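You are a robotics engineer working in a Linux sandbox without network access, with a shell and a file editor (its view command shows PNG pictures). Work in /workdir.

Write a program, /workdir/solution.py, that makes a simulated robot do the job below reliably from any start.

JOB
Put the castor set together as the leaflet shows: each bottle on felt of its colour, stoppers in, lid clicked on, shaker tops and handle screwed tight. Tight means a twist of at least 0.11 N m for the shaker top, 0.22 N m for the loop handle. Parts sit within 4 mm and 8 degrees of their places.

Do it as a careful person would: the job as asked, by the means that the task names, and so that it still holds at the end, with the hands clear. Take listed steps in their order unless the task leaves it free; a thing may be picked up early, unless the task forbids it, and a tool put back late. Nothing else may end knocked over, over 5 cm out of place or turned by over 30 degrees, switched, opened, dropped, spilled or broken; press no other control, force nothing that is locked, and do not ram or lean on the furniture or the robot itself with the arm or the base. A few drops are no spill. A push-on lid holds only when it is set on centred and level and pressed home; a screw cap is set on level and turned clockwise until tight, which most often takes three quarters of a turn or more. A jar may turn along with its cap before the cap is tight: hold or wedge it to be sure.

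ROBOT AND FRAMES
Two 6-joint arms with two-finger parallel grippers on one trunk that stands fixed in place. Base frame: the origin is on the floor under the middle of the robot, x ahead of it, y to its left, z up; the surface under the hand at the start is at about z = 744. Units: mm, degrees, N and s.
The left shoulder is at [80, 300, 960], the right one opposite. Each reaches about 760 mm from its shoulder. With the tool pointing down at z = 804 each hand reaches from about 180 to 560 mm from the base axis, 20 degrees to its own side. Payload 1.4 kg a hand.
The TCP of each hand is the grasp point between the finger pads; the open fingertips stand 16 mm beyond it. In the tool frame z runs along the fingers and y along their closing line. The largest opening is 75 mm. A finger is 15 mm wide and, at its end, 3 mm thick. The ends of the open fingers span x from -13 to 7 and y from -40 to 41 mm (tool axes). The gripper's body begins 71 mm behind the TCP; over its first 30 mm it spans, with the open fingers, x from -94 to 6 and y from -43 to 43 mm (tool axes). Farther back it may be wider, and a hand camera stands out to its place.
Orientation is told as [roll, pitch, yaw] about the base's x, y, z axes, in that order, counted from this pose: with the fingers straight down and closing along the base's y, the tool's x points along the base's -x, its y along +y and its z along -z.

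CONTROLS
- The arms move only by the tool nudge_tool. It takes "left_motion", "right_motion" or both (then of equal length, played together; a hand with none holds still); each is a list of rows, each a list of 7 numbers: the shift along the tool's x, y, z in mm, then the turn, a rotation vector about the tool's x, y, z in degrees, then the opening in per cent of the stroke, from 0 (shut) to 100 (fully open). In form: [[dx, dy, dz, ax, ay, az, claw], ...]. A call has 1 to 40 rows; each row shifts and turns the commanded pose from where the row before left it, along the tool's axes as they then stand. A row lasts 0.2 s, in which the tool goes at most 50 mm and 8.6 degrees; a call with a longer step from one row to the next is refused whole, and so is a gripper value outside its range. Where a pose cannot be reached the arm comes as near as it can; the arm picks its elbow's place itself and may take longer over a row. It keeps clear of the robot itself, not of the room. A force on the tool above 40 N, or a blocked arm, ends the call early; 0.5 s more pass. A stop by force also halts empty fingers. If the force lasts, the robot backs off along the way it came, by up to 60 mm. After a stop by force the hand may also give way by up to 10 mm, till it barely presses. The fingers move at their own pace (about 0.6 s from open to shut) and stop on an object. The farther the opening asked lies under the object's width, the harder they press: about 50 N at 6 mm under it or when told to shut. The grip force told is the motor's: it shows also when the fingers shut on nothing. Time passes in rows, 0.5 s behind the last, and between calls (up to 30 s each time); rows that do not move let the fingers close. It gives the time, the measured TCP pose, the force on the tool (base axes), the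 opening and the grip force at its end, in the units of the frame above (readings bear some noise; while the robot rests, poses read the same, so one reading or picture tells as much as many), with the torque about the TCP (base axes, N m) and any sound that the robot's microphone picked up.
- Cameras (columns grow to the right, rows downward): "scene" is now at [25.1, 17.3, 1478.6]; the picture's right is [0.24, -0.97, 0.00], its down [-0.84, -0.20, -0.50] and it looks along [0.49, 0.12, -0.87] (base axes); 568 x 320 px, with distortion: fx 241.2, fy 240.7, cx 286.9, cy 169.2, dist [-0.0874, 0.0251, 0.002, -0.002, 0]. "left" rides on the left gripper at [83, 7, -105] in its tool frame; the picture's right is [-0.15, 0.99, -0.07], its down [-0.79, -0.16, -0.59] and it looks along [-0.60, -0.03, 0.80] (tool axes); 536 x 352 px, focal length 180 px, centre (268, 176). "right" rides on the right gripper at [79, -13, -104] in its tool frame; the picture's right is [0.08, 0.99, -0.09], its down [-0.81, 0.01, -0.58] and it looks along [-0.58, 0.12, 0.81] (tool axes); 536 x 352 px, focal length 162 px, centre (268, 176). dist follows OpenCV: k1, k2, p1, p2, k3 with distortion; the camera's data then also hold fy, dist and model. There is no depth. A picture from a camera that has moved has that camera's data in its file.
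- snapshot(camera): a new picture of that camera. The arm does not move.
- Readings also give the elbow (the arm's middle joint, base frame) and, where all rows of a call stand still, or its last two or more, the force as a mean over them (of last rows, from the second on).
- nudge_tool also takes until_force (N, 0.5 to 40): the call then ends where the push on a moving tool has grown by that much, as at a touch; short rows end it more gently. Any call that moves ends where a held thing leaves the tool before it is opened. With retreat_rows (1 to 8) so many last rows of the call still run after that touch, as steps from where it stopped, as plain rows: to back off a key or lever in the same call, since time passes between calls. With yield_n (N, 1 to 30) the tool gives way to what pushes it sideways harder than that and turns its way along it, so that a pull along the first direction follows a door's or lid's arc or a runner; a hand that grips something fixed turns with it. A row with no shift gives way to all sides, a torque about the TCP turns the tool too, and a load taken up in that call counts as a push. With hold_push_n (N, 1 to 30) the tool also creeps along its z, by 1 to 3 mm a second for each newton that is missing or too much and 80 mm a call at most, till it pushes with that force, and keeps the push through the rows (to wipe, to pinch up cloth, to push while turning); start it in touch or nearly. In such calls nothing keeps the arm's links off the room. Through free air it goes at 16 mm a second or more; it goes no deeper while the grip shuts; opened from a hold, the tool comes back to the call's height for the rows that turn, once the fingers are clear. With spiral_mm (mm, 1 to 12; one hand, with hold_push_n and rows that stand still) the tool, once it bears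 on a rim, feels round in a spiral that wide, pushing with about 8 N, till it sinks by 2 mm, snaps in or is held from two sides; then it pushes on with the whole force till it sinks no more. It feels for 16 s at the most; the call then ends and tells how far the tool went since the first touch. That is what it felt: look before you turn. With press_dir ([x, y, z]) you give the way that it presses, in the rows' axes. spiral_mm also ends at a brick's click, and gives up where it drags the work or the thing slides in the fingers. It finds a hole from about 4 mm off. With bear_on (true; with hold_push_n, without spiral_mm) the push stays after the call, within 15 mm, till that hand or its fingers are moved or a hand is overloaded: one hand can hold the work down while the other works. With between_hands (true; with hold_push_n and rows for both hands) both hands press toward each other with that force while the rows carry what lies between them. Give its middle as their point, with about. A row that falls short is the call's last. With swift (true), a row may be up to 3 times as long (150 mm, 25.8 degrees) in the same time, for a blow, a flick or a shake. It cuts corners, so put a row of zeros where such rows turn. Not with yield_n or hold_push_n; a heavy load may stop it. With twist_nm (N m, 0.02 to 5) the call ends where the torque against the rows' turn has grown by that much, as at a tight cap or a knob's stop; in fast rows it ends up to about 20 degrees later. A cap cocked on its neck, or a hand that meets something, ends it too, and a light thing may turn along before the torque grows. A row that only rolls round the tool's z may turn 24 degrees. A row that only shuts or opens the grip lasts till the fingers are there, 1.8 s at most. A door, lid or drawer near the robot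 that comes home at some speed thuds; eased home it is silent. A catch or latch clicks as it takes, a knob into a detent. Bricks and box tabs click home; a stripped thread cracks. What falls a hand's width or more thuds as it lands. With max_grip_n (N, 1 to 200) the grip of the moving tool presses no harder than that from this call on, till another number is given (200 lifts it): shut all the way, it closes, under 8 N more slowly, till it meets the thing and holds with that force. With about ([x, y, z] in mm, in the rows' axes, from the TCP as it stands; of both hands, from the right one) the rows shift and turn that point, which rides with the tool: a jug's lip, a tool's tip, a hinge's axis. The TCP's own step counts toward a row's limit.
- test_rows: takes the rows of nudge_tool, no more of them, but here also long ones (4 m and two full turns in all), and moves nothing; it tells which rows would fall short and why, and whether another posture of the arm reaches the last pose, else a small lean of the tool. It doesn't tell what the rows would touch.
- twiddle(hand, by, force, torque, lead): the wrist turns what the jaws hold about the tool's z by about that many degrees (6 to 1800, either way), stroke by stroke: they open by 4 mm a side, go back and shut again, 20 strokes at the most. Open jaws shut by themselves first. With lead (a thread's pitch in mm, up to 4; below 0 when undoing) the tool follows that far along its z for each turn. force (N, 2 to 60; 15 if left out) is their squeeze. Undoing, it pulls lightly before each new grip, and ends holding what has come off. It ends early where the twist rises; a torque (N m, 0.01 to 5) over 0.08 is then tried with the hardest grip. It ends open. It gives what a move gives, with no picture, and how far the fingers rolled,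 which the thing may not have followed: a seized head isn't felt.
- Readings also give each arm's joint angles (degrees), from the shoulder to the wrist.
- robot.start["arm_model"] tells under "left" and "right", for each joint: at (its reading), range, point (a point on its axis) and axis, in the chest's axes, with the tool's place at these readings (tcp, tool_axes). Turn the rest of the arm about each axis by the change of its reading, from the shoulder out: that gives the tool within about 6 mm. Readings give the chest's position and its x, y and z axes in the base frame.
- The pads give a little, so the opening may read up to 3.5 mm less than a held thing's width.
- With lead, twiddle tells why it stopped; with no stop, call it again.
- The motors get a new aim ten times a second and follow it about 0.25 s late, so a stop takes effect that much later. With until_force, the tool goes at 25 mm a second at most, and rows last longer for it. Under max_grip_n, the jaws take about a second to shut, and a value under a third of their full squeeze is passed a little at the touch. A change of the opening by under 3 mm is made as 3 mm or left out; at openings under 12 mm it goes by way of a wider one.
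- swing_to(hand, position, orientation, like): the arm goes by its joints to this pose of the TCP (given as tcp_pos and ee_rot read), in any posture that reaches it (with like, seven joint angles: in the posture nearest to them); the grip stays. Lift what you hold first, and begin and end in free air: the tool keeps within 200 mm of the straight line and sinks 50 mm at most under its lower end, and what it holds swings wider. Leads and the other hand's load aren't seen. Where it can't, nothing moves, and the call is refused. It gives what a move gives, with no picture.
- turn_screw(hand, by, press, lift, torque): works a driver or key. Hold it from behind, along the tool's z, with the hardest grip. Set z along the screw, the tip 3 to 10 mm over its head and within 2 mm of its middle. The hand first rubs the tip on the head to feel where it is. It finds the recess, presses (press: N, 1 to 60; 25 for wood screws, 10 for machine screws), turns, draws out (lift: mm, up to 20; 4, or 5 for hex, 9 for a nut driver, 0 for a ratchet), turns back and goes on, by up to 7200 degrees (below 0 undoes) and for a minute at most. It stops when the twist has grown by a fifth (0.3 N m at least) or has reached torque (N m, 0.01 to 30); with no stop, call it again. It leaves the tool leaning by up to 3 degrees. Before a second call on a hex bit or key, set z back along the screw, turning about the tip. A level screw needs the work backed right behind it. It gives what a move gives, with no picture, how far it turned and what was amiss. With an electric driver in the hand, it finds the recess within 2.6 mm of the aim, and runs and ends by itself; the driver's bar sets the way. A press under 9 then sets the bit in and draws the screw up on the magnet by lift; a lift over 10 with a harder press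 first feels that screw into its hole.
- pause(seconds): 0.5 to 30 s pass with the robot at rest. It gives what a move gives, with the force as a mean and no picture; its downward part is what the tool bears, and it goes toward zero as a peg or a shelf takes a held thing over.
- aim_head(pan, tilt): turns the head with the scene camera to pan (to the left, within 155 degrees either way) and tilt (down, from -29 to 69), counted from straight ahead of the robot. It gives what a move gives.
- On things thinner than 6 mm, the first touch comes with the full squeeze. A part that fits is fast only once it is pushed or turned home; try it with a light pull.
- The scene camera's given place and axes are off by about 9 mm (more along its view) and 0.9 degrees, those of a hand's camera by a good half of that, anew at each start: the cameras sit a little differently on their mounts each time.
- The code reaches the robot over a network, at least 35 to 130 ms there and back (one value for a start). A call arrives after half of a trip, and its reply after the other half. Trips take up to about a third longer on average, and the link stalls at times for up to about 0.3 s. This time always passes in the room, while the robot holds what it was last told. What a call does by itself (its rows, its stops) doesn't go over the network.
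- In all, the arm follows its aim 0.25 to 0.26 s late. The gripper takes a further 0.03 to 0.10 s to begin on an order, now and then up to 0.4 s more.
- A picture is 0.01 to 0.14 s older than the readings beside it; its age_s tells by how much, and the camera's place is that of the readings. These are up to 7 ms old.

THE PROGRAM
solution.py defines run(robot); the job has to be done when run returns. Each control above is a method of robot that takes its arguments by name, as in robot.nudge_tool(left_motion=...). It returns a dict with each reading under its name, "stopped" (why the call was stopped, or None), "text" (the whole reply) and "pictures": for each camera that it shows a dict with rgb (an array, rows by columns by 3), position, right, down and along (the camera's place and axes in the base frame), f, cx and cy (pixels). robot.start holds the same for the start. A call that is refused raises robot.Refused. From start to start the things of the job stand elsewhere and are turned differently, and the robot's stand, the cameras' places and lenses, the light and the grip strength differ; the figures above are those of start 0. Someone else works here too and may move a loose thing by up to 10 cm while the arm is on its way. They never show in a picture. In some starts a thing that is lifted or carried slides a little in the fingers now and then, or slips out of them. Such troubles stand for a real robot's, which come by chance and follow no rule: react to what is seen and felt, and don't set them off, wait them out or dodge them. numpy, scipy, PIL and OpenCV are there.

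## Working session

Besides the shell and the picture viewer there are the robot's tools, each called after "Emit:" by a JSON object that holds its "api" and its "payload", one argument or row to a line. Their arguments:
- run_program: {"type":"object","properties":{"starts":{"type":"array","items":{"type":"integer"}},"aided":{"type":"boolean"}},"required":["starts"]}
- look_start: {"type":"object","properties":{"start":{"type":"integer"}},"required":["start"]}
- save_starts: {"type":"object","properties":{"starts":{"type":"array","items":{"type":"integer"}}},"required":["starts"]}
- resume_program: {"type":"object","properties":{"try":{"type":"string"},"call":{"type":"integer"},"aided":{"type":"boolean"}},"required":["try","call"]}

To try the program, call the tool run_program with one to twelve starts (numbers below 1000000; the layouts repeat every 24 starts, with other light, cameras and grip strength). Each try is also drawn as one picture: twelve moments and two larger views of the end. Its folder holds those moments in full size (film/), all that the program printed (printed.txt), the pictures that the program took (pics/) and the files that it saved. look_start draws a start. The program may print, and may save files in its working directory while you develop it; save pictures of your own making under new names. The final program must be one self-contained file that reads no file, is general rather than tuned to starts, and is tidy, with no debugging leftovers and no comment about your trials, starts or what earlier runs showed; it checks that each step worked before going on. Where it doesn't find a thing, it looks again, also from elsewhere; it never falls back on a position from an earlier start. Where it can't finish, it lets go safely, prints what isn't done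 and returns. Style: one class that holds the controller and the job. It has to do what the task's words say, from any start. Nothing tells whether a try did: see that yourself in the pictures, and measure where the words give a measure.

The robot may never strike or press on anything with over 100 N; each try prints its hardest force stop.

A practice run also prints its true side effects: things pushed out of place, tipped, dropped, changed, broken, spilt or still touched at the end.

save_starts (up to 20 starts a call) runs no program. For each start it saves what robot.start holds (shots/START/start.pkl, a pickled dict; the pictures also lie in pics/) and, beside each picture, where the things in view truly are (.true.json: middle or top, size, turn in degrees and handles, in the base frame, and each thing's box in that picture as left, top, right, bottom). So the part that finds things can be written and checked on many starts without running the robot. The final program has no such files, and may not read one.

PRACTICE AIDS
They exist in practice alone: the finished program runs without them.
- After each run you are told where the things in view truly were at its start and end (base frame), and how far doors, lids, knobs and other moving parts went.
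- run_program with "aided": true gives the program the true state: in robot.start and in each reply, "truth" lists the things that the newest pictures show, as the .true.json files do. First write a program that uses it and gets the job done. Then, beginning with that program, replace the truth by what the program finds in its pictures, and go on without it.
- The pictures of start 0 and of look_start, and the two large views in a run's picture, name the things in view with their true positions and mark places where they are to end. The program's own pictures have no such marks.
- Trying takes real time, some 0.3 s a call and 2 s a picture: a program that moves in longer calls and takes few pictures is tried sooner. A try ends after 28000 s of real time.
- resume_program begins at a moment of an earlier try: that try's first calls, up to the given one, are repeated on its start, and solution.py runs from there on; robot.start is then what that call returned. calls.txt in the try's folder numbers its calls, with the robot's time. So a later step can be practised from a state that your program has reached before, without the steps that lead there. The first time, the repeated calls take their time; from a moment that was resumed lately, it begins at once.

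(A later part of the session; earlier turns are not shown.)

```bash
cd /workdir && cat src/e_fit.py src/f_find.py src/g_parts.py
```

```text
# ---------------------------------------------------------------- fitting outlines to pictures

EDGE_UNIT = 8192.0                                        # a full edge, in the whole numbers in which edges are kept


def sample(image, pixels):
    """Bilinear look-up; zero outside the image."""
    flat = np.ascontiguousarray(pixels, np.float32).reshape(-1, 2)
    grid = np.resize(flat, (-(-len(flat) // 1024), 1024, 2))
    values = cv2.remap(image, grid, None, cv2.INTER_LINEAR).reshape((-1,) + image.shape[2:])
    return values[:len(flat)].reshape(pixels.shape[:-1] + image.shape[2:])


def edge_field(view, blur):
    """Edge direction as a doubled angle, scaled by the edge's strength against its surroundings."""
    if blur not in view.edges:
        rgb = cv2.GaussianBlur(np.sqrt(view.rgb.astype(np.float32) + 8), (0, 0), blur)
        grey = rgb.mean(2, keepdims=True)
        mixed = grey + 2.0 * (rgb - grey)
        gx, gy = cv2.Scharr(mixed, -1, 1, 0) / 32, cv2.Scharr(mixed, -1, 0, 1) / 32
        xx, xy, yy = (gx * gx).mean(2), (gx * gy).mean(2), (gy * gy).mean(2)
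        strength = np.sqrt(xx + yy) + 1e-6
        around = cv2.GaussianBlur(cv2.dilate(strength, np.ones((5, 5))), (0, 0), 1.5 * blur)
        gain = EDGE_UNIT * view.clear / (strength * (around + 0.12 / blur))
        view.edges[blur] = np.int16(np.dstack([xx - yy, 2 * xy]) * gain[..., None])
    return view.edges[blur]


def hull_of(view, points):
    """A convex piece as the view sees it, or None where it is not in front of the camera."""
    pixels = project(view, points)
    front = pixels[:, 0] > -1e4
    if front.sum() < 3:
        return None
    points, pixels = points[front], pixels[front]
    order = cv2.convexHull(pixels.astype(np.float32), returnPoints=False).ravel()
    corners = pixels[order]
    sides = np.roll(corners, -1, 0) - corners
    normals = unit(sides[:, ::-1] * [1, -1])
    return Record(points=points[order], corners=corners, sides=length(sides), normals=normals,
                  offsets=(normals * corners).sum(1), depth=length(points.mean(0) - view.pose[:3, 3]))


def hulls_of(view, pieces, pose):
    return [hull for hull in (hull_of(view, apply(pose, piece)) for piece in pieces) if hull]


def outside(hull, pixels):
    return (pixels @ hull.normals.T - hull.offsets).max(1)


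def paint(view, hulls, grow=0):
    mask = np.zeros(view.rgb.shape[:2], np.uint8)
    for hull in hulls:
        cv2.fillConvexPoly(mask, np.round(hull.corners * 8).astype(np.int32), 1, cv2.LINE_8, 3)
    return cv2.dilate(mask, np.ones((2 * grow + 1, 2 * grow + 1))) > 0


def outline(view, shape, pose, covers=()):
    """Visible points of a shape's silhouette and wires, with their normals in the picture."""
    hulls = hulls_of(view, shape.solids, pose)
    points, normals = [np.zeros((0, 3))], [np.zeros((0, 2))]
    for hull in hulls:
        run = np.r_[0, np.cumsum(hull.sides)]
        at = np.arange(0, run[-1] - 0.1, max(1.5, run[-1] / 120))
        side = np.searchsorted(run, at, "right") - 1
        share = ((at - run[side]) / hull.sides[side])[:, None]
        along = hull.points[side] * (1 - share) + np.roll(hull.points, -1, 0)[side] * share
        beyond = project(view, along) + 0.2 * hull.normals[side]
        bare = np.ones(len(along), bool)
        for other in hulls:
            bare &= outside(other, beyond) > 0
        points.append(along[bare])
        normals.append(hull.normals[side][bare])
    for wire in shape.wires:
        wire = apply(pose, wire)
        pixels = project(view, wire)
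        across = unit(np.gradient(pixels.mean(1), axis=0))[:, ::-1] * [1, -1]
        for side in (1, -1)[:wire.shape[1]]:
            along = wire[np.arange(len(wire)), (side * (pixels * across[:, None]).sum(2)).argmax(1)]
            bare = np.ones(len(along), bool)
            for hull in hulls if wire.shape[1] > 1 else ():
                bare &= (outside(hull, project(view, along)) > 0) | (length(along - view.pose[:3, 3]) < hull.depth)
            points.append(along[bare])
            normals.append(across[bare])
    points, normals = np.vstack(points), np.vstack(normals)
    if not len(points):
        return points, normals
    pixels, depth = project(view, points), length(points - view.pose[:3, 3])
    seen = sample(view.clear, pixels) > 0
    for hull in covers:
        seen &= (outside(hull, pixels) > 1) | (depth < hull.depth)
    return points[seen], normals[seen]


def agreement(view, points, normals, changes, blur):
    """How well the edges lie along an outline, summed over its points, after each of many changes of pose."""
    if not len(points):
        return np.zeros(len(changes))
    camera = (inverse(view.pose) @ changes)[:, :3].astype(np.float32)
    local = camera.reshape(-1, 4) @ np.c_[points, np.ones(len(points))].T.astype(np.float32)
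    x, y, z = np.swapaxes(local.reshape(len(changes), 3, -1), 0, 1)
    gain = np.float32(view.f) / np.maximum(z, 1)
    field = cv2.remap(edge_field(view, blur), x * gain + float(view.centre[0]), y * gain + float(view.centre[1]),
                      cv2.INTER_LINEAR)
    nx, ny = normals.T.astype(np.float32)
    return np.float32(field).reshape(len(changes), -1) @ np.c_[nx * nx - ny * ny, 2 * nx * ny].ravel() / EDGE_UNIT


def covers_in(view, things):
    return [hull for thing in things for hull in hulls_of(view, thing.shape.pieces, thing.pose)]


def support(view, shape, pose, others=()):
    """The mean edge agreement of a shape in one view, give or take 2 mm; None if too little of it is in sight."""
    points, normals = outline(view, shape, pose, covers_in(view, others))
    moves = pose_of(box(*[np.linspace(-2, 2, 7)] * 2, [0]) @ view.pose[:3, :3].T)
    return agreement(view, points, normals, moves, 0.75).max() / len(points) if len(points) > 20 else None


def fit_shape(views, shape, pose, reach, others=(), pivot=None, axes=np.eye(3), trust=0.0):
    """Moves a shape until its outline lies on the edges of all views.

    reach holds how far to search: shift along and turn about the axes, and per cent of size.
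    trust is what a change by the whole reach costs.  The score is the mean edge agreement.
    """
    reach = np.r_[reach, np.zeros(7 - len(reach))].astype(float)
    pivot = pose[:3, 3] if pivot is None else pivot
    covers = [covers_in(view, others) for view in views]
    random = np.random.default_rng(0)

    def changes(steps):
        turn = Rotation.from_rotvec(steps[:, 3:6] @ axes.T, degrees=True).as_matrix()
        change = np.tile(np.eye(4), (len(steps), 1, 1))
        change[:, :3, :3] = turn * (1 + steps[:, 6, None, None] / 100)
        change[:, :3, 3] = pivot + steps[:, :3] @ axes.T - change[:, :3, :3] @ pivot
        return change

    def scorer(step, blur, most):
        base = changes(step[None])[0]
        outlines = [outline(view, shape, base @ pose, cover) for view, cover in zip(views, covers)]
        count = sum(len(points) for points, _ in outlines)
        skip = count // most + 1

        def scores(steps):
            change = changes(steps) @ inverse(base)
            return sum(agreement(view, points[::skip], normals[::skip], change, blur)
                       for view, (points, normals) in zip(views, outlines)) * skip / max(count, 30)
        return scores, count

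    def cost(steps):
        return trust * ((steps / np.maximum(reach, 1e-9)) ** 2).sum(1)

    crowd = np.vstack([np.zeros(7), random.uniform(-1, 1, (1500, 7)) * reach])
    best = crowd[:1]
    for blur, rounds in ((1.6, (40, 30, 20)), (0.75, (25, 20, 15, 12)), (0.75, (12, 10, 10, 8))):
        scores, count = scorer(best[0], blur, 600 if blur > 1 else 2000)
        for kept in rounds:
            best = crowd[np.argsort(cost(crowd) - scores(crowd))[:kept]]
            a, b, c = best[random.integers(kept, size=(3, 300))]
            jitter = random.normal(size=(300, 7)) * reach * random.uniform(0, 0.06 * blur ** 2, (300, 1))
            crowd = np.vstack([best, np.clip(a + (b - c) * random.uniform(0, 1, (300, 1)) + jitter, -reach, reach)])
    return Record(pose=changes(best[:1])[0] @ pose, step=best[0], score=scores(best[:1])[0], count=count)


# ---------------------------------------------------------------- finding things

def best_views(views, spot, count=12):
    if not views:
        raise RuntimeError("no picture could be taken")
    worth = np.array([sight(view.tool, spot) if view.arm else 1 for view in views]) + 1e-6
    return [views[i] for i in np.argsort(-worth)[:count] if worth[i] > 0.15 * worth.max()]


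def overhead(views, z):
    """A view from straight above, merged from the others at one height."""
    spots = spread(WORK_AREA, MAP_STEP, z)
    colour, weight = np.full((len(spots), 3), 0.08), np.full(len(spots), 0.02)
    for view in views:
        pixels = project(view, spots)
        trust = sample(view.clear, pixels) * np.minimum(280 / length(spots - view.pose[:3, 3]), 1) ** 3
        if np.count_nonzero(trust) > 1000:
            colour += trust[:, None] * sample(np.log(view.rgb + np.float32(12)), pixels)
            weight += trust
    rgb = np.uint8(np.clip(np.exp(colour / weight[:, None]) - 12, 0, 255)).reshape(len(np.unique(spots[:, 0])), -1, 3)
    height = 20000.0
    return Record(rgb=rgb, arm=None, edges={}, clear=np.ones(rgb.shape[:2], np.uint8), f=height / MAP_STEP,
                  centre=np.zeros(2), pose=pose_of(spots[0] + UP * height, [[0, 1, 0], [1, 0, 0], [0, 0, -1]]))


def hues(rgb):
    """How much colours look like each of the felts' colours."""
    r, g, b = np.moveaxis(np.log(np.asarray(rgb, np.float32) + 12), -1, 0)
    high, low = np.maximum, np.minimum
    return {"yellow": low(r, g) - b - abs(r - g - 0.1), "red": r - high(g, b) - 0.1, "blue": b - high(r, g),
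            "green": g - high(r, b) + 0.1, "white": 0.4 - np.ptp([r, g, b], axis=0)}


def colour_at(views, points):
    seen = [sample(view.rgb, pixels)[sample(view.clear, pixels) > 0]
            for view in best_views(views, points[0]) for pixels in [project(view, points)]]
    return np.median(np.vstack(seen + [np.zeros(3)]), 0)


def scan(views, shape, axes, spots):
    """Edge agreement of a shape that is turned one way, at each of many spots."""
    scores = np.zeros(len(spots))
    tiles = np.floor(spots[:, :2] / (130 if views[0].arm else 300)) @ [1, 100]
    for here in (tiles == tile for tile in np.unique(tiles)):
        middle, count = spots[here].mean(0), 10
        moves = pose_of(spots[here] - middle)
        for view in best_views(views, middle):
            points, normals = outline(view, shape, pose_of(middle, axes))
            skip = len(points) // (50 if view.arm else 140) + 1
            scores[here] += agreement(view, points[::skip], normals[::skip], moves, 1.6)
            count += len(points) / skip
        scores[here] /= count
    return scores


def peaks(spots, scores, count, apart):
    """Indices of the best spots that lie apart from each other."""
    scores, found = scores.copy(), []
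    while len(found) < count and len(scores) and scores.max() > -np.inf:
        found.append(scores.argmax())
        scores[length((spots - spots[found[-1]])[:, :2]) < apart] = -np.inf
    return found


def rough_poses(views, kind, scale, spots, count, lying=False):
    """The likeliest poses of a kind of part, upright or lying, at spots on the surface that bears it."""
    shape, way = SHAPES[kind], WAYS[kind]
    rest = lying_pose(kind) if lying else np.eye(4)
    period = 360 if lying else 360 / way.symmetry
    yaws = np.arange(0, period, 250 / max(shape.radius, lying * shape.height / 2.5)) if period > 20 else [0]
    poses = [pose_of(np.zeros(3), rotation(UP * yaw) * scale) @ rest for yaw in yaws]
    if len(yaws) > 1:
        views = [overhead(views, spots[0, 2] + (shape.radius if lying and kind != "handle" else 9) * scale)]
    scores = np.array([scan(views, shape, pose[:3, :3], spots + pose[:3, 3]) for pose in poses])
    return [shifted(poses[scores[:, i].argmax()], spots[i]) for i in peaks(spots, scores.max(0), count, 22)]


def refine(views, kind, pose, others, reach=4.0):
    """Fits a part near a pose, leaving it the freedom that it has where it rests."""
    shape, fit = SHAPES[kind], Record(pose=pose)
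    views = best_views(views, middle_of(kind, pose), 14)
    if upright(pose):
        yaw = reach * (WAYS[kind].symmetry < ROUND)
        return fit_shape(views, shape, pose, [reach, reach, 4, 0, 0, yaw], others, trust=0.02)
    roll = 35 * (kind == "handle")
    for span in ([reach + 2, 10, reach + 2, 12, 7, roll], [3, 3, 3, 4, 3, roll / 2]):
        fit = fit_shape(views, shape, fit.pose, span, others, apply(fit.pose, UP * 0.7 * shape.height),
                        orthonormal(fit.pose[:3, :3]), 0.01)
    return fit


def split_view(view, shape, pose, others):
    """Masks a held part in a view, and adds a view of that part in the tool's frame."""
    hulls, depth = hulls_of(view, shape.pieces, pose), length(pose[:3, 3] - view.pose[:3, 3])
    hidden = paint(view, [hull for hull in covers_in(view, others) if hull.depth < depth])
    view.in_hand = Record(**{**vars(view), "edges": {}, "pose": inverse(view.tool) @ view.pose, "clear": view.clear * ~hidden})
    view.clear = view.clear * ~paint(view, hulls, 2)


def grip_freedom(kind, grip):
    """The axes of a held part's play between the pads, and how far it may lean and roll there."""
    axis = unit(grip[:3, 2])
    axes = np.eye(3) if abs(axis[1]) > 0.3 else orthonormal(np.c_[np.cross([0, 1, 0], axis), [0, 1, 0], axis])
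    return (axes, *{"handle": (12, 30), "frame": (2, 4)}.get(kind, (1, 0)))


def fit_in_hand(views, kind, grip, doubted):
    """How a part sits between the pads.  The simplest account that fits is taken: as before, slid, or swung too."""
    views, (axes, lean, roll) = [view.in_hand for view in views], grip_freedom(kind, grip)
    aslant = lean * (kind == "handle")                    # its round bulb lets it settle aslant as the fingers close
    fits = [fit_shape(views, SHAPES[kind], grip, reach, (), PAD, axes, 0.02)
            for reach in ([1.2, 0.8, 1.2, aslant], [1, 0.8, 14, lean, 0, min(roll, 4)], [4, 1.5, 14, lean, 14, roll])]
    if not aslant:
        fits[0].pose = grip
    enough = (0.9 if doubted or kind == "frame" else 0.75) * max(fit.score for fit in fits) - 0.03
    return next(fit for fit in fits if fit.score > enough or fit.score < 0.05)


def body_colour(views, pose):
    """Which bottle this is.  White takes on the light's cast and the blue is pale, so these two get a lead."""
    likeness = hues(colour_at(views, apply(pose, circle(8, 35, count=8))))
    return max(likeness, key=lambda name: likeness[name] + 0.22 * (name in ("white", "blue")))


def skin_now(thing):
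    return apply(thing.pose, thing.shape.skin)


def free_spots(spots, bodies, gap):
    """Those spots that lie at least a gap outside the ground plan of each of the bodies."""
    for points in bodies:
        sides = ConvexHull(points[:, :2], qhull_options="QJ").equations
        spots = spots[(spots[:, :2] @ sides[:, :2].T + sides[:, 2]).max(1) > gap]
    return spots


def find_stand(views, spots, scale=None):
    """The stand is where four strong colours lie on a ring; the blue one tells how it is turned."""
    top = overhead(views, spots[0, 2] + 18)
    colours = hues(cv2.GaussianBlur(top.rgb, (0, 0), 4))
    radius = length(SEATS["blue"]) * (scale or 1)
    ring = cv2.circle(np.zeros((61, 61), np.uint8), (30, 30), int(radius / MAP_STEP), 1, 1)
    around = [cv2.dilate(colours[name], ring) for name in SEATS if name != "white"]
    foot = spots[sample(np.min(around, 0) + np.mean(around, 0), project(top, spots)).argmax()]
    yaws = np.arange(0.0, 360, 3)
    yaw = yaws[sample(colours["blue"], project(top, foot + radius * bearing(yaws))).argmax()] - heading(SEATS["blue"])
    fit = Record(pose=pose_of(foot, rotation(UP * yaw) * (scale or 1)))
    for reach in [[12, 12, 3, 0, 0, 10]] if scale else [[10, 10, 16, 0, 0, 8, 10], [3, 3, 3, 1.5, 1.5, 2, 2]]:
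        fit = fit_shape(best_views(views, foot, 16), SHAPES["stand"], fit.pose, reach)
    return fit


# ---------------------------------------------------------------- how the parts are handled

PAD = vec(-2, 0, 9)                                       # middle of the finger pads' ends, in the tool's frame
HOVER = pose_of([0, 0, -45])                              # where the hand comes from and goes to
LIFT = 25.0
NEAR_PROBES = np.vstack([np.zeros(3), circle(2.0, 0, count=6)])
WIDE_PROBES = np.vstack([np.zeros(3), circle(4.2, 0, count=12), NEAR_PROBES[1:]])
# pitch and travel of a thread; rim: how far aside the part surely stays on top of it; rows: how many rows of a stroke
# lie between two readings of the twist; press: the push (N) while turning;
# tight: the twist (N m, with a margin) that is asked for, as the mean of so many readings.
THREADS = {"top": Record(pitch=1.7, travel=5.3, rim=5.5, rows=6, press=15, tight=0.165, readings=4),
           "handle": Record(pitch=1.3, travel=6.3, rim=7.5, rows=3, press=2, tight=0.36, readings=1)}
IDLE_TWIST = 0.1                                          # what the arm's friction adds to a reading of the twist
STROKE_STEP = 3.75
TRIES = 9
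ROUND = 24                                                # a round part is tried in so many turns
PARTS = {"stand": "stand", "frame": "frame", "holder": "holder", "yellow bottle": "bottle", "red bottle": "bottle",
         "blue jar": "jar", "white shaker": "shaker", "green shaker": "shaker", "handle": "handle", "lid": "lid",
         "top 1": "top", "top 2": "top", "stopper 1": "stopper", "stopper 2": "stopper"}
# What goes on what, in the leaflet's order.
STEPS = {"frame": "stand", "yellow bottle": "frame", "red bottle": "frame", "blue jar": "frame",
         "white shaker": "frame", "green shaker": "frame", "stopper 1": "yellow bottle", "stopper 2": "red bottle",
         "top 1": "white shaker", "top 2": "green shaker", "lid": "blue jar", "handle": "frame"}
BOTTLES = ("bottle", "shaker", "jar")
# Kinds that look alike are searched for together; the larger come first.
LOOKALIKES = [("frame",), ("holder",), BOTTLES, ("handle",), ("lid", "top", "stopper")]
# symmetry: like turns about its axis; least_score: edge agreement that counts as seen; weight in N;
# tips: the fingertips' height over its foot; width: its width there; seat: its foot's height over the foot of
# what it goes on; depth: how far it goes in to get there; short: how far above that it may stop;
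# press: the force (N) that sets it on.
WAYS = {kind: Record(**dict(zip("symmetry least_score weight tips width seat depth short press".split(), values)))
        for kind, values in {
            "stand": (1, 0.25, 11.0, 50, 8, 0, 0, 0, 0),
            "holder": (1, 0.3, 0, 0, 0, 0, 0, 0, 0),
            "frame": (5, 0.22, 3.5, 14, 24, 45.5, 38, 6, 4),
            "bottle": (ROUND, 0.15, 1.1, 87, 20, -29.5, 38, 3, 4),
            "shaker": (ROUND, 0.18, 1.1, 73, 24, -29.5, 38, 3, 4),
            "jar": (ROUND, 0.18, 1.1, 66, 30, -29.5, 38, 3, 4),
            "stopper": (ROUND, 0.16, 0.3, 23, 22, 89, 15, 6, 23),
            "top": (ROUND, 0.3, 0.3, 3.5, 31, 85.3, 4.7, 2.4, 4),
            "lid": (ROUND, 0.3, 0.3, 3.5, 38, 71.5, 10.5, 5, 22),
            "handle": (2, 0.28, 1.0, 53, 22, 34.2, 3.3, 1.7, 4)}.items()}


def rigid(pose):
    return pose_of(pose[:3, 3], orthonormal(pose[:3, :3]))


def plumb(pose):
    return pose_of(pose[:3, 3], rotation(turn_between(unit(pose[:3, 2]), UP)) @ pose[:3, :3])


def lean_of(pose):
    return np.degrees(np.arctan2(length(pose[:2, 2]), pose[2, 2]))


def upright(pose):
    return lean_of(pose) < 35


def middle_of(kind, pose):
    return apply(pose, UP * SHAPES[kind].height / 2)


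def spins(angles):
    return pose_of(np.zeros(3), rotation(np.multiply.outer(angles, UP)))


def lying_pose(kind):
    """How a part of scale 1 lies on its side at the origin."""
    shape = SHAPES[kind]
    height, radius, tilt = (LOOP, 9.3, 91.7) if kind == "handle" else (shape.height / 2, shape.radius, 90)
    return pose_of(UP * radius, rotation([tilt, 0, 0])) @ pose_of(-UP * height)


def net_twists(thing):
    """The twists that were read while a part was turned, less what they read while it ran freely."""
    twists = np.array(thing.twists)
    return twists - np.median(twists[twists < 2 * IDLE_TWIST])


def grips_about(tips, tilts, azimuths):
    """Tool poses about an upright axis, by tilt and azimuth, whose fingertips reach down to a height."""
    tilt, azimuth = box(tilts, azimuths).T
    axes = tool_axes(azimuth, tilt)
    return pose_of((tips + np.abs(axes[:, 2]) @ [8, 0, 7])[:, None] * UP - axes @ PAD, axes)


@functools.lru_cache(None)
def grip_sites(kind, scale):
    """The places by which a part can be carried: its width there, a cost, and the tool poses in the part's frame."""
    way, tilts = WAYS[kind], np.r_[-60:131:10, 35, 44, 47, 53, 56, 125].astype(float)
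    azimuths = np.linspace(0, 360 / way.symmetry, round(ROUND / way.symmetry), endpoint=False)
    sites = [(way.width * scale, 0, grips_about(way.tips * scale, tilts, azimuths))]
    if kind == "handle":                                  # by its bulb, or by its loop as if that were a flat ring
        ring = pose_of(UP * LOOP * scale, rotation([-90, 0, 0]))
        sites = [(sites[0][0], 0, sites[0][2] @ pose_of([0, 0, -3])),
                 (LOOP_WIDTH * scale, 8, ring @ grips_about(-4.5, tilts[abs(tilts - 20) < 45], np.arange(0.0, 360, 15)))]
    skin, free = cKDTree(SHAPES[kind].skin * scale), []
    for width, cost, poses in sites:
        balls = gripper_balls(width + 12)
        gaps = [[(skin.query(apply(pose, balls[:, :3] + back * HOVER[:3, 3]))[0] - balls[:, 3]).min()
                 for back in (0, 0.3, 0.6)] for pose in poses]
        free.append((width, cost, poses[np.min(gaps, 1) > 2.5]))
    return free
```

```bash
cd /workdir && cat src/m_control.py src/n_survey.py
```

```text
class CastorJob:
    """Controls both arms and does the job.  A step that cannot go on raises RuntimeError."""

    def __init__(self, robot):
        self.robot = robot
        self.mishaps = (RuntimeError, ValueError, robot.Refused)
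        self.arms = {hand: make_arm(robot.start, hand) for hand in HANDS}
        self.reading = robot.start
        self.sounds = ""
        self.random = np.random.default_rng(1)
        self.table, self.scale = 744.0, 1.0
        self.things = {name: Record(name=name, kind=kind, shape=SHAPES[kind], pose=None, last_pose=None,
                                    fast=False, done=False, tries=0, twists=[IDLE_TWIST] * 4)
                       for name, kind in PARTS.items()}
        self.views = []
        self.back = vec(-1, 0, 0, -500)
        self.scenery = skin_of([box((100, 178), (-520, 520), (790, 895))] + [
            lathe([(55, -20), (55, 90)], arm.points[0])[0] for arm in self.arms.values()], 12)

    # ------------------------------------------------------------ moving the arms

    def note(self, reading):
        self.reading = reading
        self.sounds += reading["text"]
        for arm in self.arms.values():
            arm.motors, arm.opening = read_motors(arm, reading), reading[arm.hand + "_grip_width"]

    def drive(self, arm, aims, still=0):
        """Gives the motors one aim per row.  Returns False if the robot cut the motion short."""
        rows = []
        for arm.aim in aims:
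            start, end = arm.command, chain(arm, arm.aim)[0]
            step = inverse(start) @ end
            count = int(max(length(step[:3, 3]) / 49, length(turn_of(step[:3, :3])) / 8.5)) + 1
            for pose in blend(start, end, np.arange(1, count + 1) / count):
                step = inverse(arm.command) @ pose
                shift, turn = step[:3, 3].round(1), turn_of(step[:3, :3]).round(2)   # the robot takes them no finer
                arm.command = arm.command @ pose_of(shift, rotation(turn))
                rows.append([*shift, *turn])
        rows = [[*map(float, row), float(100 * arm.claw / FULL_OPENING)] for row in rows + [[0] * 6] * still]
        whole = True
        while rows and whole:
            self.note(self.robot.nudge_tool(**{arm.hand + "_motion": rows[:40]}))
            rows = rows[40:]
            if self.reading["stopped"] or any(word in self.reading["text"] for word in ("out of reach", "would meet")):
                self.take_command()
                whole = False
        if arm.held and arm.opening < 4:
            self.carried(arm)[2, 3] = self.table
            thing, arm.held = arm.held, None
            expect_weight(arm, 0)
            self.lose(thing, "has slipped out of the fingers")
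        return whole

    def take_command(self):
        """Makes the commanded poses known again after the robot has changed them."""
        for hand, arm in self.arms.items():
            arm.aim, arm.command = arm.motors.copy(), read_pose(self.reading, hand)
            self.note(self.robot.swing_to(hand=hand, position=self.reading[hand + "_tcp_pos"],
                                          orientation=self.reading[hand + "_ee_rot"]))

    def follow(self, arm, path, still=2, force=0.0, free=True):
        """Moves through link angles, one set per row, with each motor leading by its friction."""
        aims, reached, run = [], joints_now(arm), np.zeros(6)
        for q in path:
            moves = np.abs(q - reached) > np.where(arm.way * (q - reached) > 0, 0.03, 0.15)
            way = np.where(moves, np.sign(q - reached), arm.way)
            run = run * (way == arm.way) + moves * np.abs(q - reached)
            arm.way, reached = way, np.where(moves, q, reached)
            lead = way * friction(arm, q) * np.where(run > 0, 1, HOLDING_LEAD)
            aims.append(aim_for(arm, q, lead + (push_lag(arm, q, -UP * force, PAD) if force else 0)))
        doubt = min(np.abs(path[-1] - joints_now(arm)).max() / 20, 1)
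        arm.lag_doubt += doubt * np.diag(np.r_[np.full(6, 0.04), 0.04, 0.1, 0.1, 0.1, 0.05, 0.05, 0] ** 2)
        done = self.drive(arm, aims, still)
        if done and free and still:
            learn_lags(arm, run > RUN_UP)
        return done

    def glide(self, arm, goal, speed=8.0, **options):
        """Moves the tool along a straight line, at about that many mm per row."""
        now = tool_now(arm)
        far = max(length(goal[:3, 3] - now[:3, 3]), 3 * length(turn_of(goal[:3, :3] @ now[:3, :3].T)))
        path = solve_joints(arm, blend(now, goal, eased(far / speed)), -3)
        if np.isnan(path).any():
            raise RuntimeError("a pose is out of reach")
        return self.follow(arm, path, **options)

    def settle(self, arm, goal, local=PAD, within=1.0, tries=7, fresh=False):
        """Brings a point of the tool to within so many mm sideways of where the goal has it.

        A sticking joint makes no small steps, so the joints that are off back away and come again.
        """
        q = solve_joints(arm, goal, -3)
        if np.isnan(q[0]):
            raise RuntimeError("a pose is out of reach")
        jac = tool_jacobian(arm, q, local)
        step, allowed = run_up(jac), vec(within, within, within + 0.7, 1.2, 1.2, 1.2)
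        for attempt in range(tries):
            now = joints_now(arm)
            off = sum(group * (length(jac @ ((q - now) * group) / allowed) > 1 or fresh and not attempt)
                      for group in (PITCH_JOINTS, ~PITCH_JOINTS)) > 0
            if not off.any():
                break
            arm.way = np.where(off, np.sign(step), arm.way)
            lead = arm.way * friction(arm, q)
            aims = [aim_for(arm, np.where(off, q - step * back, now), lead * np.where(off, side, HOLDING_LEAD))
                    for back, side in ((1, -1), (1, -1), (1, 1), (0, 1))]
            if self.drive(arm, aims, 2):
                learn_lags(arm, off)
        return jac @ (q - joints_now(arm))

    def bear(self, arm, force=0.0, still=1):
        """Presses down with a force without moving; with none, the arm rests on its friction."""
        q = joints_now(arm)
        aim = aim_for(arm, q, push_lag(arm, q, -UP * force, PAD) + self.holding_lead(arm) * ~PITCH_JOINTS)
        self.drive(arm, np.linspace(arm.aim, aim, 2 + int(force / 8))[1:], still)

    def holding_lead(self, arm):
        return HOLDING_LEAD * arm.way * friction(arm, arm.motors)

    def dip(self, arm, depth):
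        """Lowers the tool by the shoulder alone, which keeps it on its line."""
        q, lead = joints_now(arm), self.holding_lead(arm)
        rate = tool_jacobian(arm, q)[2, 1]
        q[1] -= depth / rate
        for extra in (0.1, 0.5, 1.0):
            arm.way[1], lead[1] = 1, friction(arm, q)[1] + extra
            if not self.drive(arm, [aim_for(arm, q, lead)], 1) or (joints_now(arm)[1] - q[1]) * rate < 1:
                break

    def press(self, arm, tool, force, push=2.0):
        """Pushes down along the upright through a tool pose, harder while nothing gives; returns the height left."""
        left = tool_now(arm)[2, 3] - tool[2, 3]
        while push < force + 3 and left > -7 and "heard: snap" not in self.sounds:
            q, lower = solve_joints(arm, shifted(tool, np.outer([left, left - 1], UP)), -3)
            if np.isnan(q + lower).any() or length(apply(tool_now(arm), PAD)[:2] - apply(tool, PAD)[:2]) > 8:
                break
            arm.way = np.where(PITCH_JOINTS, np.sign(lower - q), arm.way)
            lead = arm.way * friction(arm, q) * PRESSING_LEAD + push_lag(arm, q, -UP * min(push, force), PAD)
            if not self.drive(arm, [aim_for(arm, q, lead)]):
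                break
            before, left = left, tool_now(arm)[2, 3] - tool[2, 3]
            push += 3 * (before - left < 0.8)
        return left

    def set_claw(self, arm, opening):
        arm.claw = float(np.clip(opening, 0, FULL_OPENING))
        self.drive(arm, [], 2)

    # ------------------------------------------------------------ keeping clear

    def obstacles(self, arm, *without, more=()):
        """All that an arm could touch; the other arm gives way to it unless that holds something."""
        other = self.arms[OTHER[arm.hand]]
        centres, radii = arm_balls(other, (joints_now(other) if other.held else PARKED)[None], other.opening)
        shell = unit(box(*[(-1, -0.3, 0.3, 1)] * 3))
        clouds = [skin_now(thing) for thing in self.known(arm.held, *without)]
        clouds += [apply(thing.last_pose, thing.shape.skin) for thing in self.lost()]
        return cKDTree(np.vstack(clouds + [*more, self.scenery, *(centres[0, :, None] + radii[:, None, None] * shell)[radii > 9]]))

    def clearance(self, arm, path, obstacles, opening, cargo=()):
        """Room around the arm at each set of link angles; -1000 where these are out of reach."""
        room = np.full(path.shape[:-1], -1000.0)
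        valid = ~np.isnan(path[..., 0])
        if valid.any():
            centres, radii = arm_balls(arm, path[valid], opening, cargo)
            gaps = np.minimum(obstacles.query(centres, 1, 0.05, distance_upper_bound=70)[0],
                              centres[..., 2] - self.table + TABLE_LEEWAY)
            room[valid] = (gaps - radii).min(1)
        return room

    def floor(self, arm):
        """The height above which an arm meets no loose part, wherever that has got to."""
        return 10 + max(self.table + thing.shape.height * self.scale if thing.pose is None else skin_now(thing)[:, 2].max()
                        for thing in self.things.values() if not thing.done and thing is not arm.held)

    def waypoints(self, arm, q, more):
        """Link angles above and beside a given set, through which a way may lead; some more are drawn at random."""
        inwards = -bearing(q[0] * arm.axes[0, 2])
        shifts = np.vstack([DETOURS, self.random.uniform([10, -40, -90], [190, 130, 90], (more, 3))])
        nodes = solve_joints(arm, shifted(tool_at(arm, q), shifts @ [UP, inwards, np.cross(UP, inwards)]))
        return np.vstack([nodes[~np.isnan(nodes[:, 0])], np.r_[q[0], PARKED[1:]]])

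    def find_route(self, arm, goal, more, caution):
        """Corner points, as link angles, of the shortest free way to the goal, if there is one."""
        ends, opening = np.array([joints_now(arm), goal]), arm.opening if arm.held else arm.claw
        obstacles, cargo = self.obstacles(arm), cargo_of(arm)
        nodes = np.vstack([self.waypoints(arm, q, more) for q in ends])
        nodes = np.vstack([ends, nodes[self.clearance(arm, nodes, obstacles, opening, cargo) > 10 * caution]])
        tips = tool_at(arm, ends)[:, :3, 3]
        room = np.minimum(self.clearance(arm, ends, obstacles, opening, cargo), 14 * caution)
        cost = length((nodes[:, None] - nodes) * SWING) + 3
        floor, risk, checked = self.floor(arm), 0.4 if len(self.known()) == len(PARTS) else 2, set()
        while len(checked) < 300:
            before, route = dijkstra(cost, indices=0, return_predecessors=True)[1], [1]
            if before[1] < 0:
                break
            while route[0]:
                route.insert(0, before[route[0]])
            if checked >= set(zip(route, route[1:])):
                return nodes[route]
            leg = min(set(zip(route, route[1:])) - checked)
            checked.add(leg)
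            path = np.linspace(*nodes[list(leg)], int(cost[leg] / 1.7) + 2)
            way = tool_at(arm, path)[:, :3, 3]
            needed = (room - 2 + 0.3 * caution * np.maximum(length(way[:, None] - tips) - 25, 0)).min(1)
            centres, radii = arm_balls(arm, path[1:], opening, cargo)
            # Loose things may have been moved, so ways that pass over all of them are preferred.
            cost[leg] += risk * length(np.diff(way[:, :2], axis=0))[(centres[..., 2] - radii).min(1) < floor].sum()
            if (self.clearance(arm, path, obstacles, opening, cargo) < np.minimum(needed, 28 * caution)).any():
                cost[leg] = cost[leg[::-1]] = np.inf
        return None

    def travel(self, arm, goal, still=3, needed=True):
        """Takes the arm to link angles or a tool pose, around whatever is in the way."""
        other = self.arms[OTHER[arm.hand]]
        if goal is not PARKED and not other.held:
            self.park(other)
        goal = goal if goal.ndim == 1 else solve_joints(arm, goal, 0)
        routes = (self.find_route(arm, goal, *effort) for effort in ((0, 1), (24, 0.7), (24, 0.3)) if not np.isnan(goal[0]))
        corners = next((route for route in routes if route is not None), None)
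        if corners is None:
            if needed:
                raise RuntimeError("there is no free way for the %s arm" % arm.hand)
            return False
        path = np.vstack([a + (b - a) * eased(length((b - a) * SWING) / 5)[:, None] for a, b in zip(corners, corners[1:])])
        if not self.follow(arm, path, still):
            self.follow(arm, path[length(path - joints_now(arm)).argmin()::-1][:4])
            raise RuntimeError("the %s arm was stopped on its way" % arm.hand)
        return True

    def park(self, arm):
        if np.abs(joints_now(arm) - PARKED).max() > 6:
            self.travel(arm, PARKED, 0)

    # ------------------------------------------------------------ looking around

    def look(self, arm):
        """A picture of a hand's camera; what the hand holds is masked, except in its attribute in_hand."""
        view = make_view(self.robot.snapshot(camera=arm.hand)["pictures"][arm.hand], arm)
        if arm.held:
            split_view(view, arm.held.shape, view.tool @ arm.grip, self.around(view.tool[:3, 3]))
        return view

    def visit(self, arm, stops, last=None):
        """Takes a picture at each set of link angles that the arm finds a way to."""
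        stops, views = list(stops), []
        while stops:
            ahead = length((np.array(stops) - arm.motors) * SWING)
            stop = stops.pop(np.argmin(ahead if last is None else ahead - length((np.array(stops) - last) * SWING)))
            if self.travel(arm, stop, needed=False):
                views.append(self.look(arm))
        return views

    def tour(self, arm, count, spots, views, forward=(230, 620), tilts=(-30, 45), rivals=20):
        """Adds pictures of the spots to the views, from varied poses above everything that stands on the table."""
        draw, cargo = self.random.uniform, cargo_of(arm)
        tips = draw(*np.transpose([forward, (-70, 520), (170, 255)]), (600, 3)) * [1, SIDE[arm.hand], 1] + UP * self.table
        poses = np.array([pose_of(tip, tool_axes(heading(tip - arm.points[0]) + draw(-75, 75), draw(*tilts), draw(-25, 25)))
                          for tip in tips])
        stops = solve_joints(arm, poses, 6)
        free = self.clearance(arm, stops, self.obstacles(arm), arm.claw, cargo) > 40
        free = np.nonzero(free & (tips @ self.back[:3] > self.back[3]))[0]
        seen, chosen = sum(sight(view.tool, spots) for view in views), []
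        for group in np.array_split(free[:rivals * count], count):
            if len(group):
                best = max(group, key=lambda i: np.sum(sight(poses[i], spots) / (0.5 + seen) ** 2))
                seen = seen + sight(poses[best], spots)
                chosen.append(stops[best])
        views += self.visit(arm, chosen)

    def viewpoints(self, arm, spot, near, count, distance=70, floor=0.0, along=(0, 0, 0)):
        """Link angles, not far from a given set, at which the camera sees a spot from other sides, best along a line."""
        tilt, azimuth, back = box(range(-30, 71, 20), range(0, 360, 24), distance + vec(0, 45, 100, 170)).T
        axes = tool_axes(azimuth, tilt)
        poses = pose_of(spot - axes[..., 0] * 25 - axes[..., 2] * back[:, None], axes)
        stops = solve_joints(arm, poses, 6)
        free = self.clearance(arm, stops, self.obstacles(arm), arm.claw, cargo_of(arm)) > 25
        free &= (poses[:, 2] @ np.c_[[0, 0, 16, 1], arm.mount[:, 3], [-94, 0, -70, 1]]).min(1) > floor + 20
        if arm.held and arm.held.kind in BOTTLES:         # open bottles are carried upright
            free &= (poses @ rigid(arm.grip))[:, 2, 2] > 0.96
        stops, eyes = stops[free], apply(poses[free], arm.mount[:3, 3]) - spot
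        # The calibration holds less well with a nearly straight elbow, or with the wrist turned far aside.
        cost = (length(eyes) / 6 + length((stops - near) * SWING) / 7 - 60 * abs(unit(eyes) @ along)
                + np.maximum(50 - stops[:, 2], 0) + np.maximum(abs(stops[:, 4] - 90) - 55, 0) / 2)
        taken, chosen = [apply(tool_at(arm, near), arm.mount[:3, 3]) - spot], []
        for _ in range(min(count, len(stops))):
            apart = np.degrees(np.arccos(np.clip(unit(eyes) @ unit(np.array(taken)).T, -1, 1))).min(1)
            best = (np.minimum(apart, 50) - cost).argmax()
            taken.append(eyes[best])
            chosen.append(stops[best])
        return chosen

    def survey(self):
        """Calibrates the arms, first from close by and then from as far out as the leaflet allows."""
        arms, views = list(self.arms.values()), self.views
        for arm in arms:
            self.tour(arm, 16, spread(WORK_AREA, 40, self.table), views, (290, 460), (-20, 30), 3)
        self.find_leaflet(calibrate(arms, views, True))
        for arm in arms[::-1]:
            self.tour(arm, 7, self.table_spots(30), views, (470, 680), (0, 45), 3)
            self.tour(arm, 5, self.table_spots(30), views)
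        calibrate(arms, views, False)

    def take_stock(self):
        """Finds the stand, which gives the table's height and the set's size, and then all other parts."""
        stand, views = self.things["stand"], self.views
        for attempt in range(4):
            for arm in self.arms.values() if attempt else ():
                self.tour(arm, 5, self.table_spots(30), views)
            if stand.pose is None:
                fit = find_stand(views, self.table_spots(MAP_STEP))
                if fit.score < WAYS["stand"].least_score:
                    continue
                self.scale = float(length(fit.pose[:3, 0]))
                stand.pose = plumb(fit.pose)
                self.level_table(unit(fit.pose[:3, 2]), fit.pose[:3, 3])
            self.detect(views, self.table_spots(3))
            if len(self.known()) == len(PARTS):
                break
        if any(self.things[name].pose is None for name in ("stand", "frame")):
            raise RuntimeError("the stand and the frame were not both found")
        feet = np.array([thing.pose[:3, 3] for thing in self.known() if abs(thing.pose[2, 3] - self.table) < 6])
        spans = feet - feet.mean(0)
        slope = np.linalg.solve(spans[:, :2].T @ spans[:, :2] + 200 ** 2 * np.eye(2), spans[:, :2].T @ spans[:, 2])
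        self.level_table(unit(np.r_[-slope, 1]), feet.mean(0))
        views.clear()

    def find_leaflet(self, points):
        """Adds the leaflet to the scenery; its line marks the back of the table."""
        x, y, z = points.T
        normal, face = fit_plane(points[(x > 450) & (x < 1100) & (abs(y) < 650) & (abs(z - self.table - 170) < 120)], 4)
        across = unit(np.cross(UP, normal))
        slope = np.cross(normal, across)
        ends = np.percentile(face @ across, [1, 99])
        foot = face.mean(0) + across * (ends.mean() - face.mean(0) @ across)
        foot -= slope * (foot[2] - self.table) / slope[2]
        half = max(np.ptp(ends) / 2 + 20, LEAFLET[0] - np.ptp(ends) / 2)
        self.leaflet = foot + box((-half, half), (-10, LEAFLET[1]), (-4, 0)) @ np.array([across, slope, normal])
        self.scenery = np.vstack([self.scenery, skin_of([self.leaflet], 5)])
        front = unit(normal * [1, 1, 0])
        self.back = np.r_[front, front @ foot + 30]

    def level_table(self, normal, about):
        """Turns the frame of reference until the table, which has this normal, is level in it."""
        change = turned(np.eye(4), turn_between(normal, UP), about)
        for arm in self.arms.values():
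            base = change @ arm_base(arm)
            arm.cal[BASE_TURN], arm.cal[BASE_SHIFT] = turn_of(base[:3, :3]), apply(base, arm.points[0]) - arm.points[0]
        for view in self.views:
            place_view(view)
        for thing in self.known():
            thing.pose[:3, 3] = apply(change, thing.pose[:3, 3])
        self.table = about[2]

    def known(self, *without):
        return [thing for thing in self.things.values() if thing.pose is not None and all(thing is not x for x in without)]

    def lost(self):
        return [thing for thing in self.things.values() if thing.pose is None and thing.last_pose is not None]

    def around(self, spot, *without):
        held = [arm.held for arm in self.arms.values()]
        return [thing for thing in self.known(*without, *held) if length(thing.pose[:2, 3] - spot[:2]) < 190]

    def table_spots(self, step, edge=0.0):
        spots = spread(WORK_AREA, step, self.table)
        ahead = spots @ self.back[:3] - self.back[3]
        return free_spots(spots[(ahead > edge - 70) & (ahead < TABLE_DEPTH - edge)], [self.leaflet], edge + 5)

    def detect(self, views, spots, lying=False):
        """Looks among the spots for every part whose place is not known."""
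        for kinds in LOOKALIKES:
            wanted = [thing for thing in self.things.values() if thing.kind in kinds and thing.pose is None]
            free, holder = free_spots(spots, map(skin_now, self.known()), 5), self.things["holder"].pose
            if not wanted or not len(free):
                continue
            if "stopper" in kinds and holder is not None and not lying:
                free = np.vstack([free, apply(holder, spread(((-99, -30), (99, 30)), 3, 12))])
            poses = []
            for kind in sorted({thing.kind for thing in wanted}):
                for pose in rough_poses(views, kind, self.scale, free, 6, lying or kind == "handle"):
                    if all(length(pose[:3, 3] - other[:3, 3]) > 4 for other in poses):
                        poses.append(pose)
            finds = []
            for pose in poses:
                colour = body_colour(views, pose)
                names = [name for name, kind in PARTS.items()
                         if kind in kinds and ("jar" not in kinds or name.startswith(colour))]
                fits = {kind: refine(views, kind, pose, self.around(pose[:3, 3])) for kind in set(map(PARTS.get, names))}
                kind = max(fits, key=lambda k: fits[k].score)
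                finds += [(fits[kind], thing) for thing in wanted if thing.name in names and thing.kind == kind]
            for fit, thing in sorted(finds, key=lambda find: -find[0].score):
                taken = [middle_of(other.kind, other.pose) for other in self.known() if other.kind in kinds]
                if (thing.pose is None and fit.score > WAYS[thing.kind].least_score
                        and all(length(spot - middle_of(thing.kind, fit.pose)) > 24 for spot in taken)):
                    thing.pose = fit.pose

    def forget(self, thing):
        thing.last_pose, thing.pose, thing.done = thing.pose, None, False

    def lose(self, thing, how="is not where it was"):
        self.forget(thing)
        raise RuntimeError("the %s %s" % (thing.name, how))

    def views_about(self, spot):
        """Pictures of a part of the table, from above all that may stand there."""
        arm = min(self.arms.values(), key=lambda arm: (not arm.held, length(arm.points[0] - spot)))
        spot = vec(*spot[:2], np.clip(spot[2] - self.table, 40, 130) + self.table)
        near = np.r_[heading(spot - arm.points[0]) * np.sign(arm.axes[0, 2]), STRAIGHT_AHEAD[1:] + [20, 0, 60, 0, 0]]
        return self.visit(arm, self.viewpoints(arm, spot, near, 5, 130, self.floor(arm)))

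    def search(self, thing):
        """Looks for a part that is not where it was: first close by, then all over the table."""
        spots, stand = self.table_spots(3), self.things["stand"]
        spot = middle_of(thing.kind, stand.pose if thing.last_pose is None else thing.last_pose)
        views = self.views_about(spot)
        for attempt in range(3):
            for arm in self.arms.values() if attempt or not views else ():
                self.tour(arm, 8, self.table_spots(30), views)
            self.follow_stand(views)
            if thing is not stand and thing.last_pose is not None:
                self.recall(views, thing)
            area = spots if attempt else spots[length(spots[:, :2] - spot[:2]) < 130 + thing.shape.height / 2]
            for lying in (False, True):
                if thing.pose is None:
                    self.detect(views, area, lying)
            if thing.pose is not None:
                return
        raise RuntimeError("the %s cannot be found" % thing.name)

    def follow_stand(self, views):
        """Finds the stand again if it has been moved; what is set on it has gone along."""
        stand = self.things["stand"]
        before = stand.last_pose if stand.pose is None else stand.pose
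        near, fit = (refine(views, "stand", before, self.around(before[:3, 3], stand), reach) for reach in (3, 12))
        if fit.score < 1.6 * WAYS["stand"].least_score:
            fit = max(fit, find_stand(views, self.table_spots(MAP_STEP), self.scale), key=lambda fit: fit.score)
        if fit.score > 1.3 * max(WAYS["stand"].least_score, 0 if stand.pose is None else near.score):
            stand.pose = before
            change = shifted(fit.pose, UP * (before - fit.pose)[2, 3]) @ inverse(before)
            for part in [stand] + [part for part in self.known() if part.done]:
                part.pose = change @ part.pose

    def near_goal(self, thing, pose):
        return thing.name in STEPS and length((pose - self.goal_of(thing))[:2, 3]) < 40

    def leaning_fits(self, views, thing, pose):
        """A list with the fit of a bottle, or of its cap, that leans in its ring; empty if it does not."""
        if not self.near_goal(thing, pose) or self.ring_of(thing) is None:
            return []
        ring = self.ring_of(thing)
        fit = fit_shape(best_views(views, ring), thing.shape, self.goal_of(thing), [2, 2, 4, 14, 14],
                        self.around(ring, thing), ring)
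        fit.score *= 0.85                                 # it has more freedom than an upright fit
        return [fit] if lean_of(fit.pose) > 7 else []

    def recall(self, views, thing):
        """Tries the places that are known for a lost part: where it was and, if that was close by, its seat."""
        poses = [thing.last_pose] + ([self.goal_of(thing)] if self.near_goal(thing, thing.last_pose) else [])
        fits = [refine(views, thing.kind, pose, self.around(pose[:3, 3]), 10) for pose in poses]
        best = max(fits + self.leaning_fits(views, thing, thing.last_pose), key=lambda fit: fit.score)
        if best.score > WAYS[thing.kind].least_score * (0.6 if thing.fast else 0.95):
            thing.pose = best.pose

    def refit(self, views, thing, strict=True):
        """Fits a part anew.  Returns False, and leaves its pose, unless the views (strict: the last too) show it there."""
        others = self.around(thing.pose[:3, 3], thing)
        fits = [refine(views, thing.kind, thing.pose, others, 8)]
        fits += self.leaning_fits(views, thing, thing.pose) if thing.kind in BOTTLES else []
        fit = max(fits, key=lambda fit: fit.score)
        latest = support(views[-1], thing.shape, fit.pose, others) if strict else None
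        there = (fit is fits[0] and min(fit.score, latest or 1) > 0.7 * WAYS[thing.kind].least_score
                 and length((fit.pose - thing.pose)[:2, 3]) < (6 if strict else 9))
        if there:
            thing.pose = fit.pose
        return there

    def refit_base(self, views, base):
        """Makes sure where a part is that another is to be set on."""
        caps = [part for part in self.known() if part.done and PARTS[STEPS[part.name]] in BOTTLES]
        if base.kind == "frame" and len(caps) > 2:        # the bottles hide the frame, but their caps show its place
            poses = [shifted(cap.pose, (self.ring_of(cap) - cap.pose[:3, 3]) * [1, 1, 0]) for cap in caps]
            shape = joined([cap.shape for cap in caps], inverse(base.pose) @ poses)
            fit = fit_shape(views, shape, base.pose, [8, 8, 3, 0, 0, 6])
            if fit.score > 0.14:
                base.pose = fit.pose
                return
        expected = self.goal_of(base) if base.kind in BOTTLES else base.pose
        if not self.refit(views, base):
            self.lose(base)
        if base.done:                                     # what holds it tells its place as well as the pictures do
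            base.pose[:3, 3] = (base.pose + expected)[:3, 3] / 2

    def inspect(self, arm, spot, tool, count=2):
        """Pictures of a spot from several sides; the last is taken with the tool at the given pose."""
        last = solve_joints(arm, tool, 0)
        if np.isnan(last[0]):
            raise RuntimeError("a pose is out of reach")
        views = self.visit(arm, self.viewpoints(arm, spot, last, count), last)
        self.travel(arm, last)
        return views + [self.look(arm)]
```

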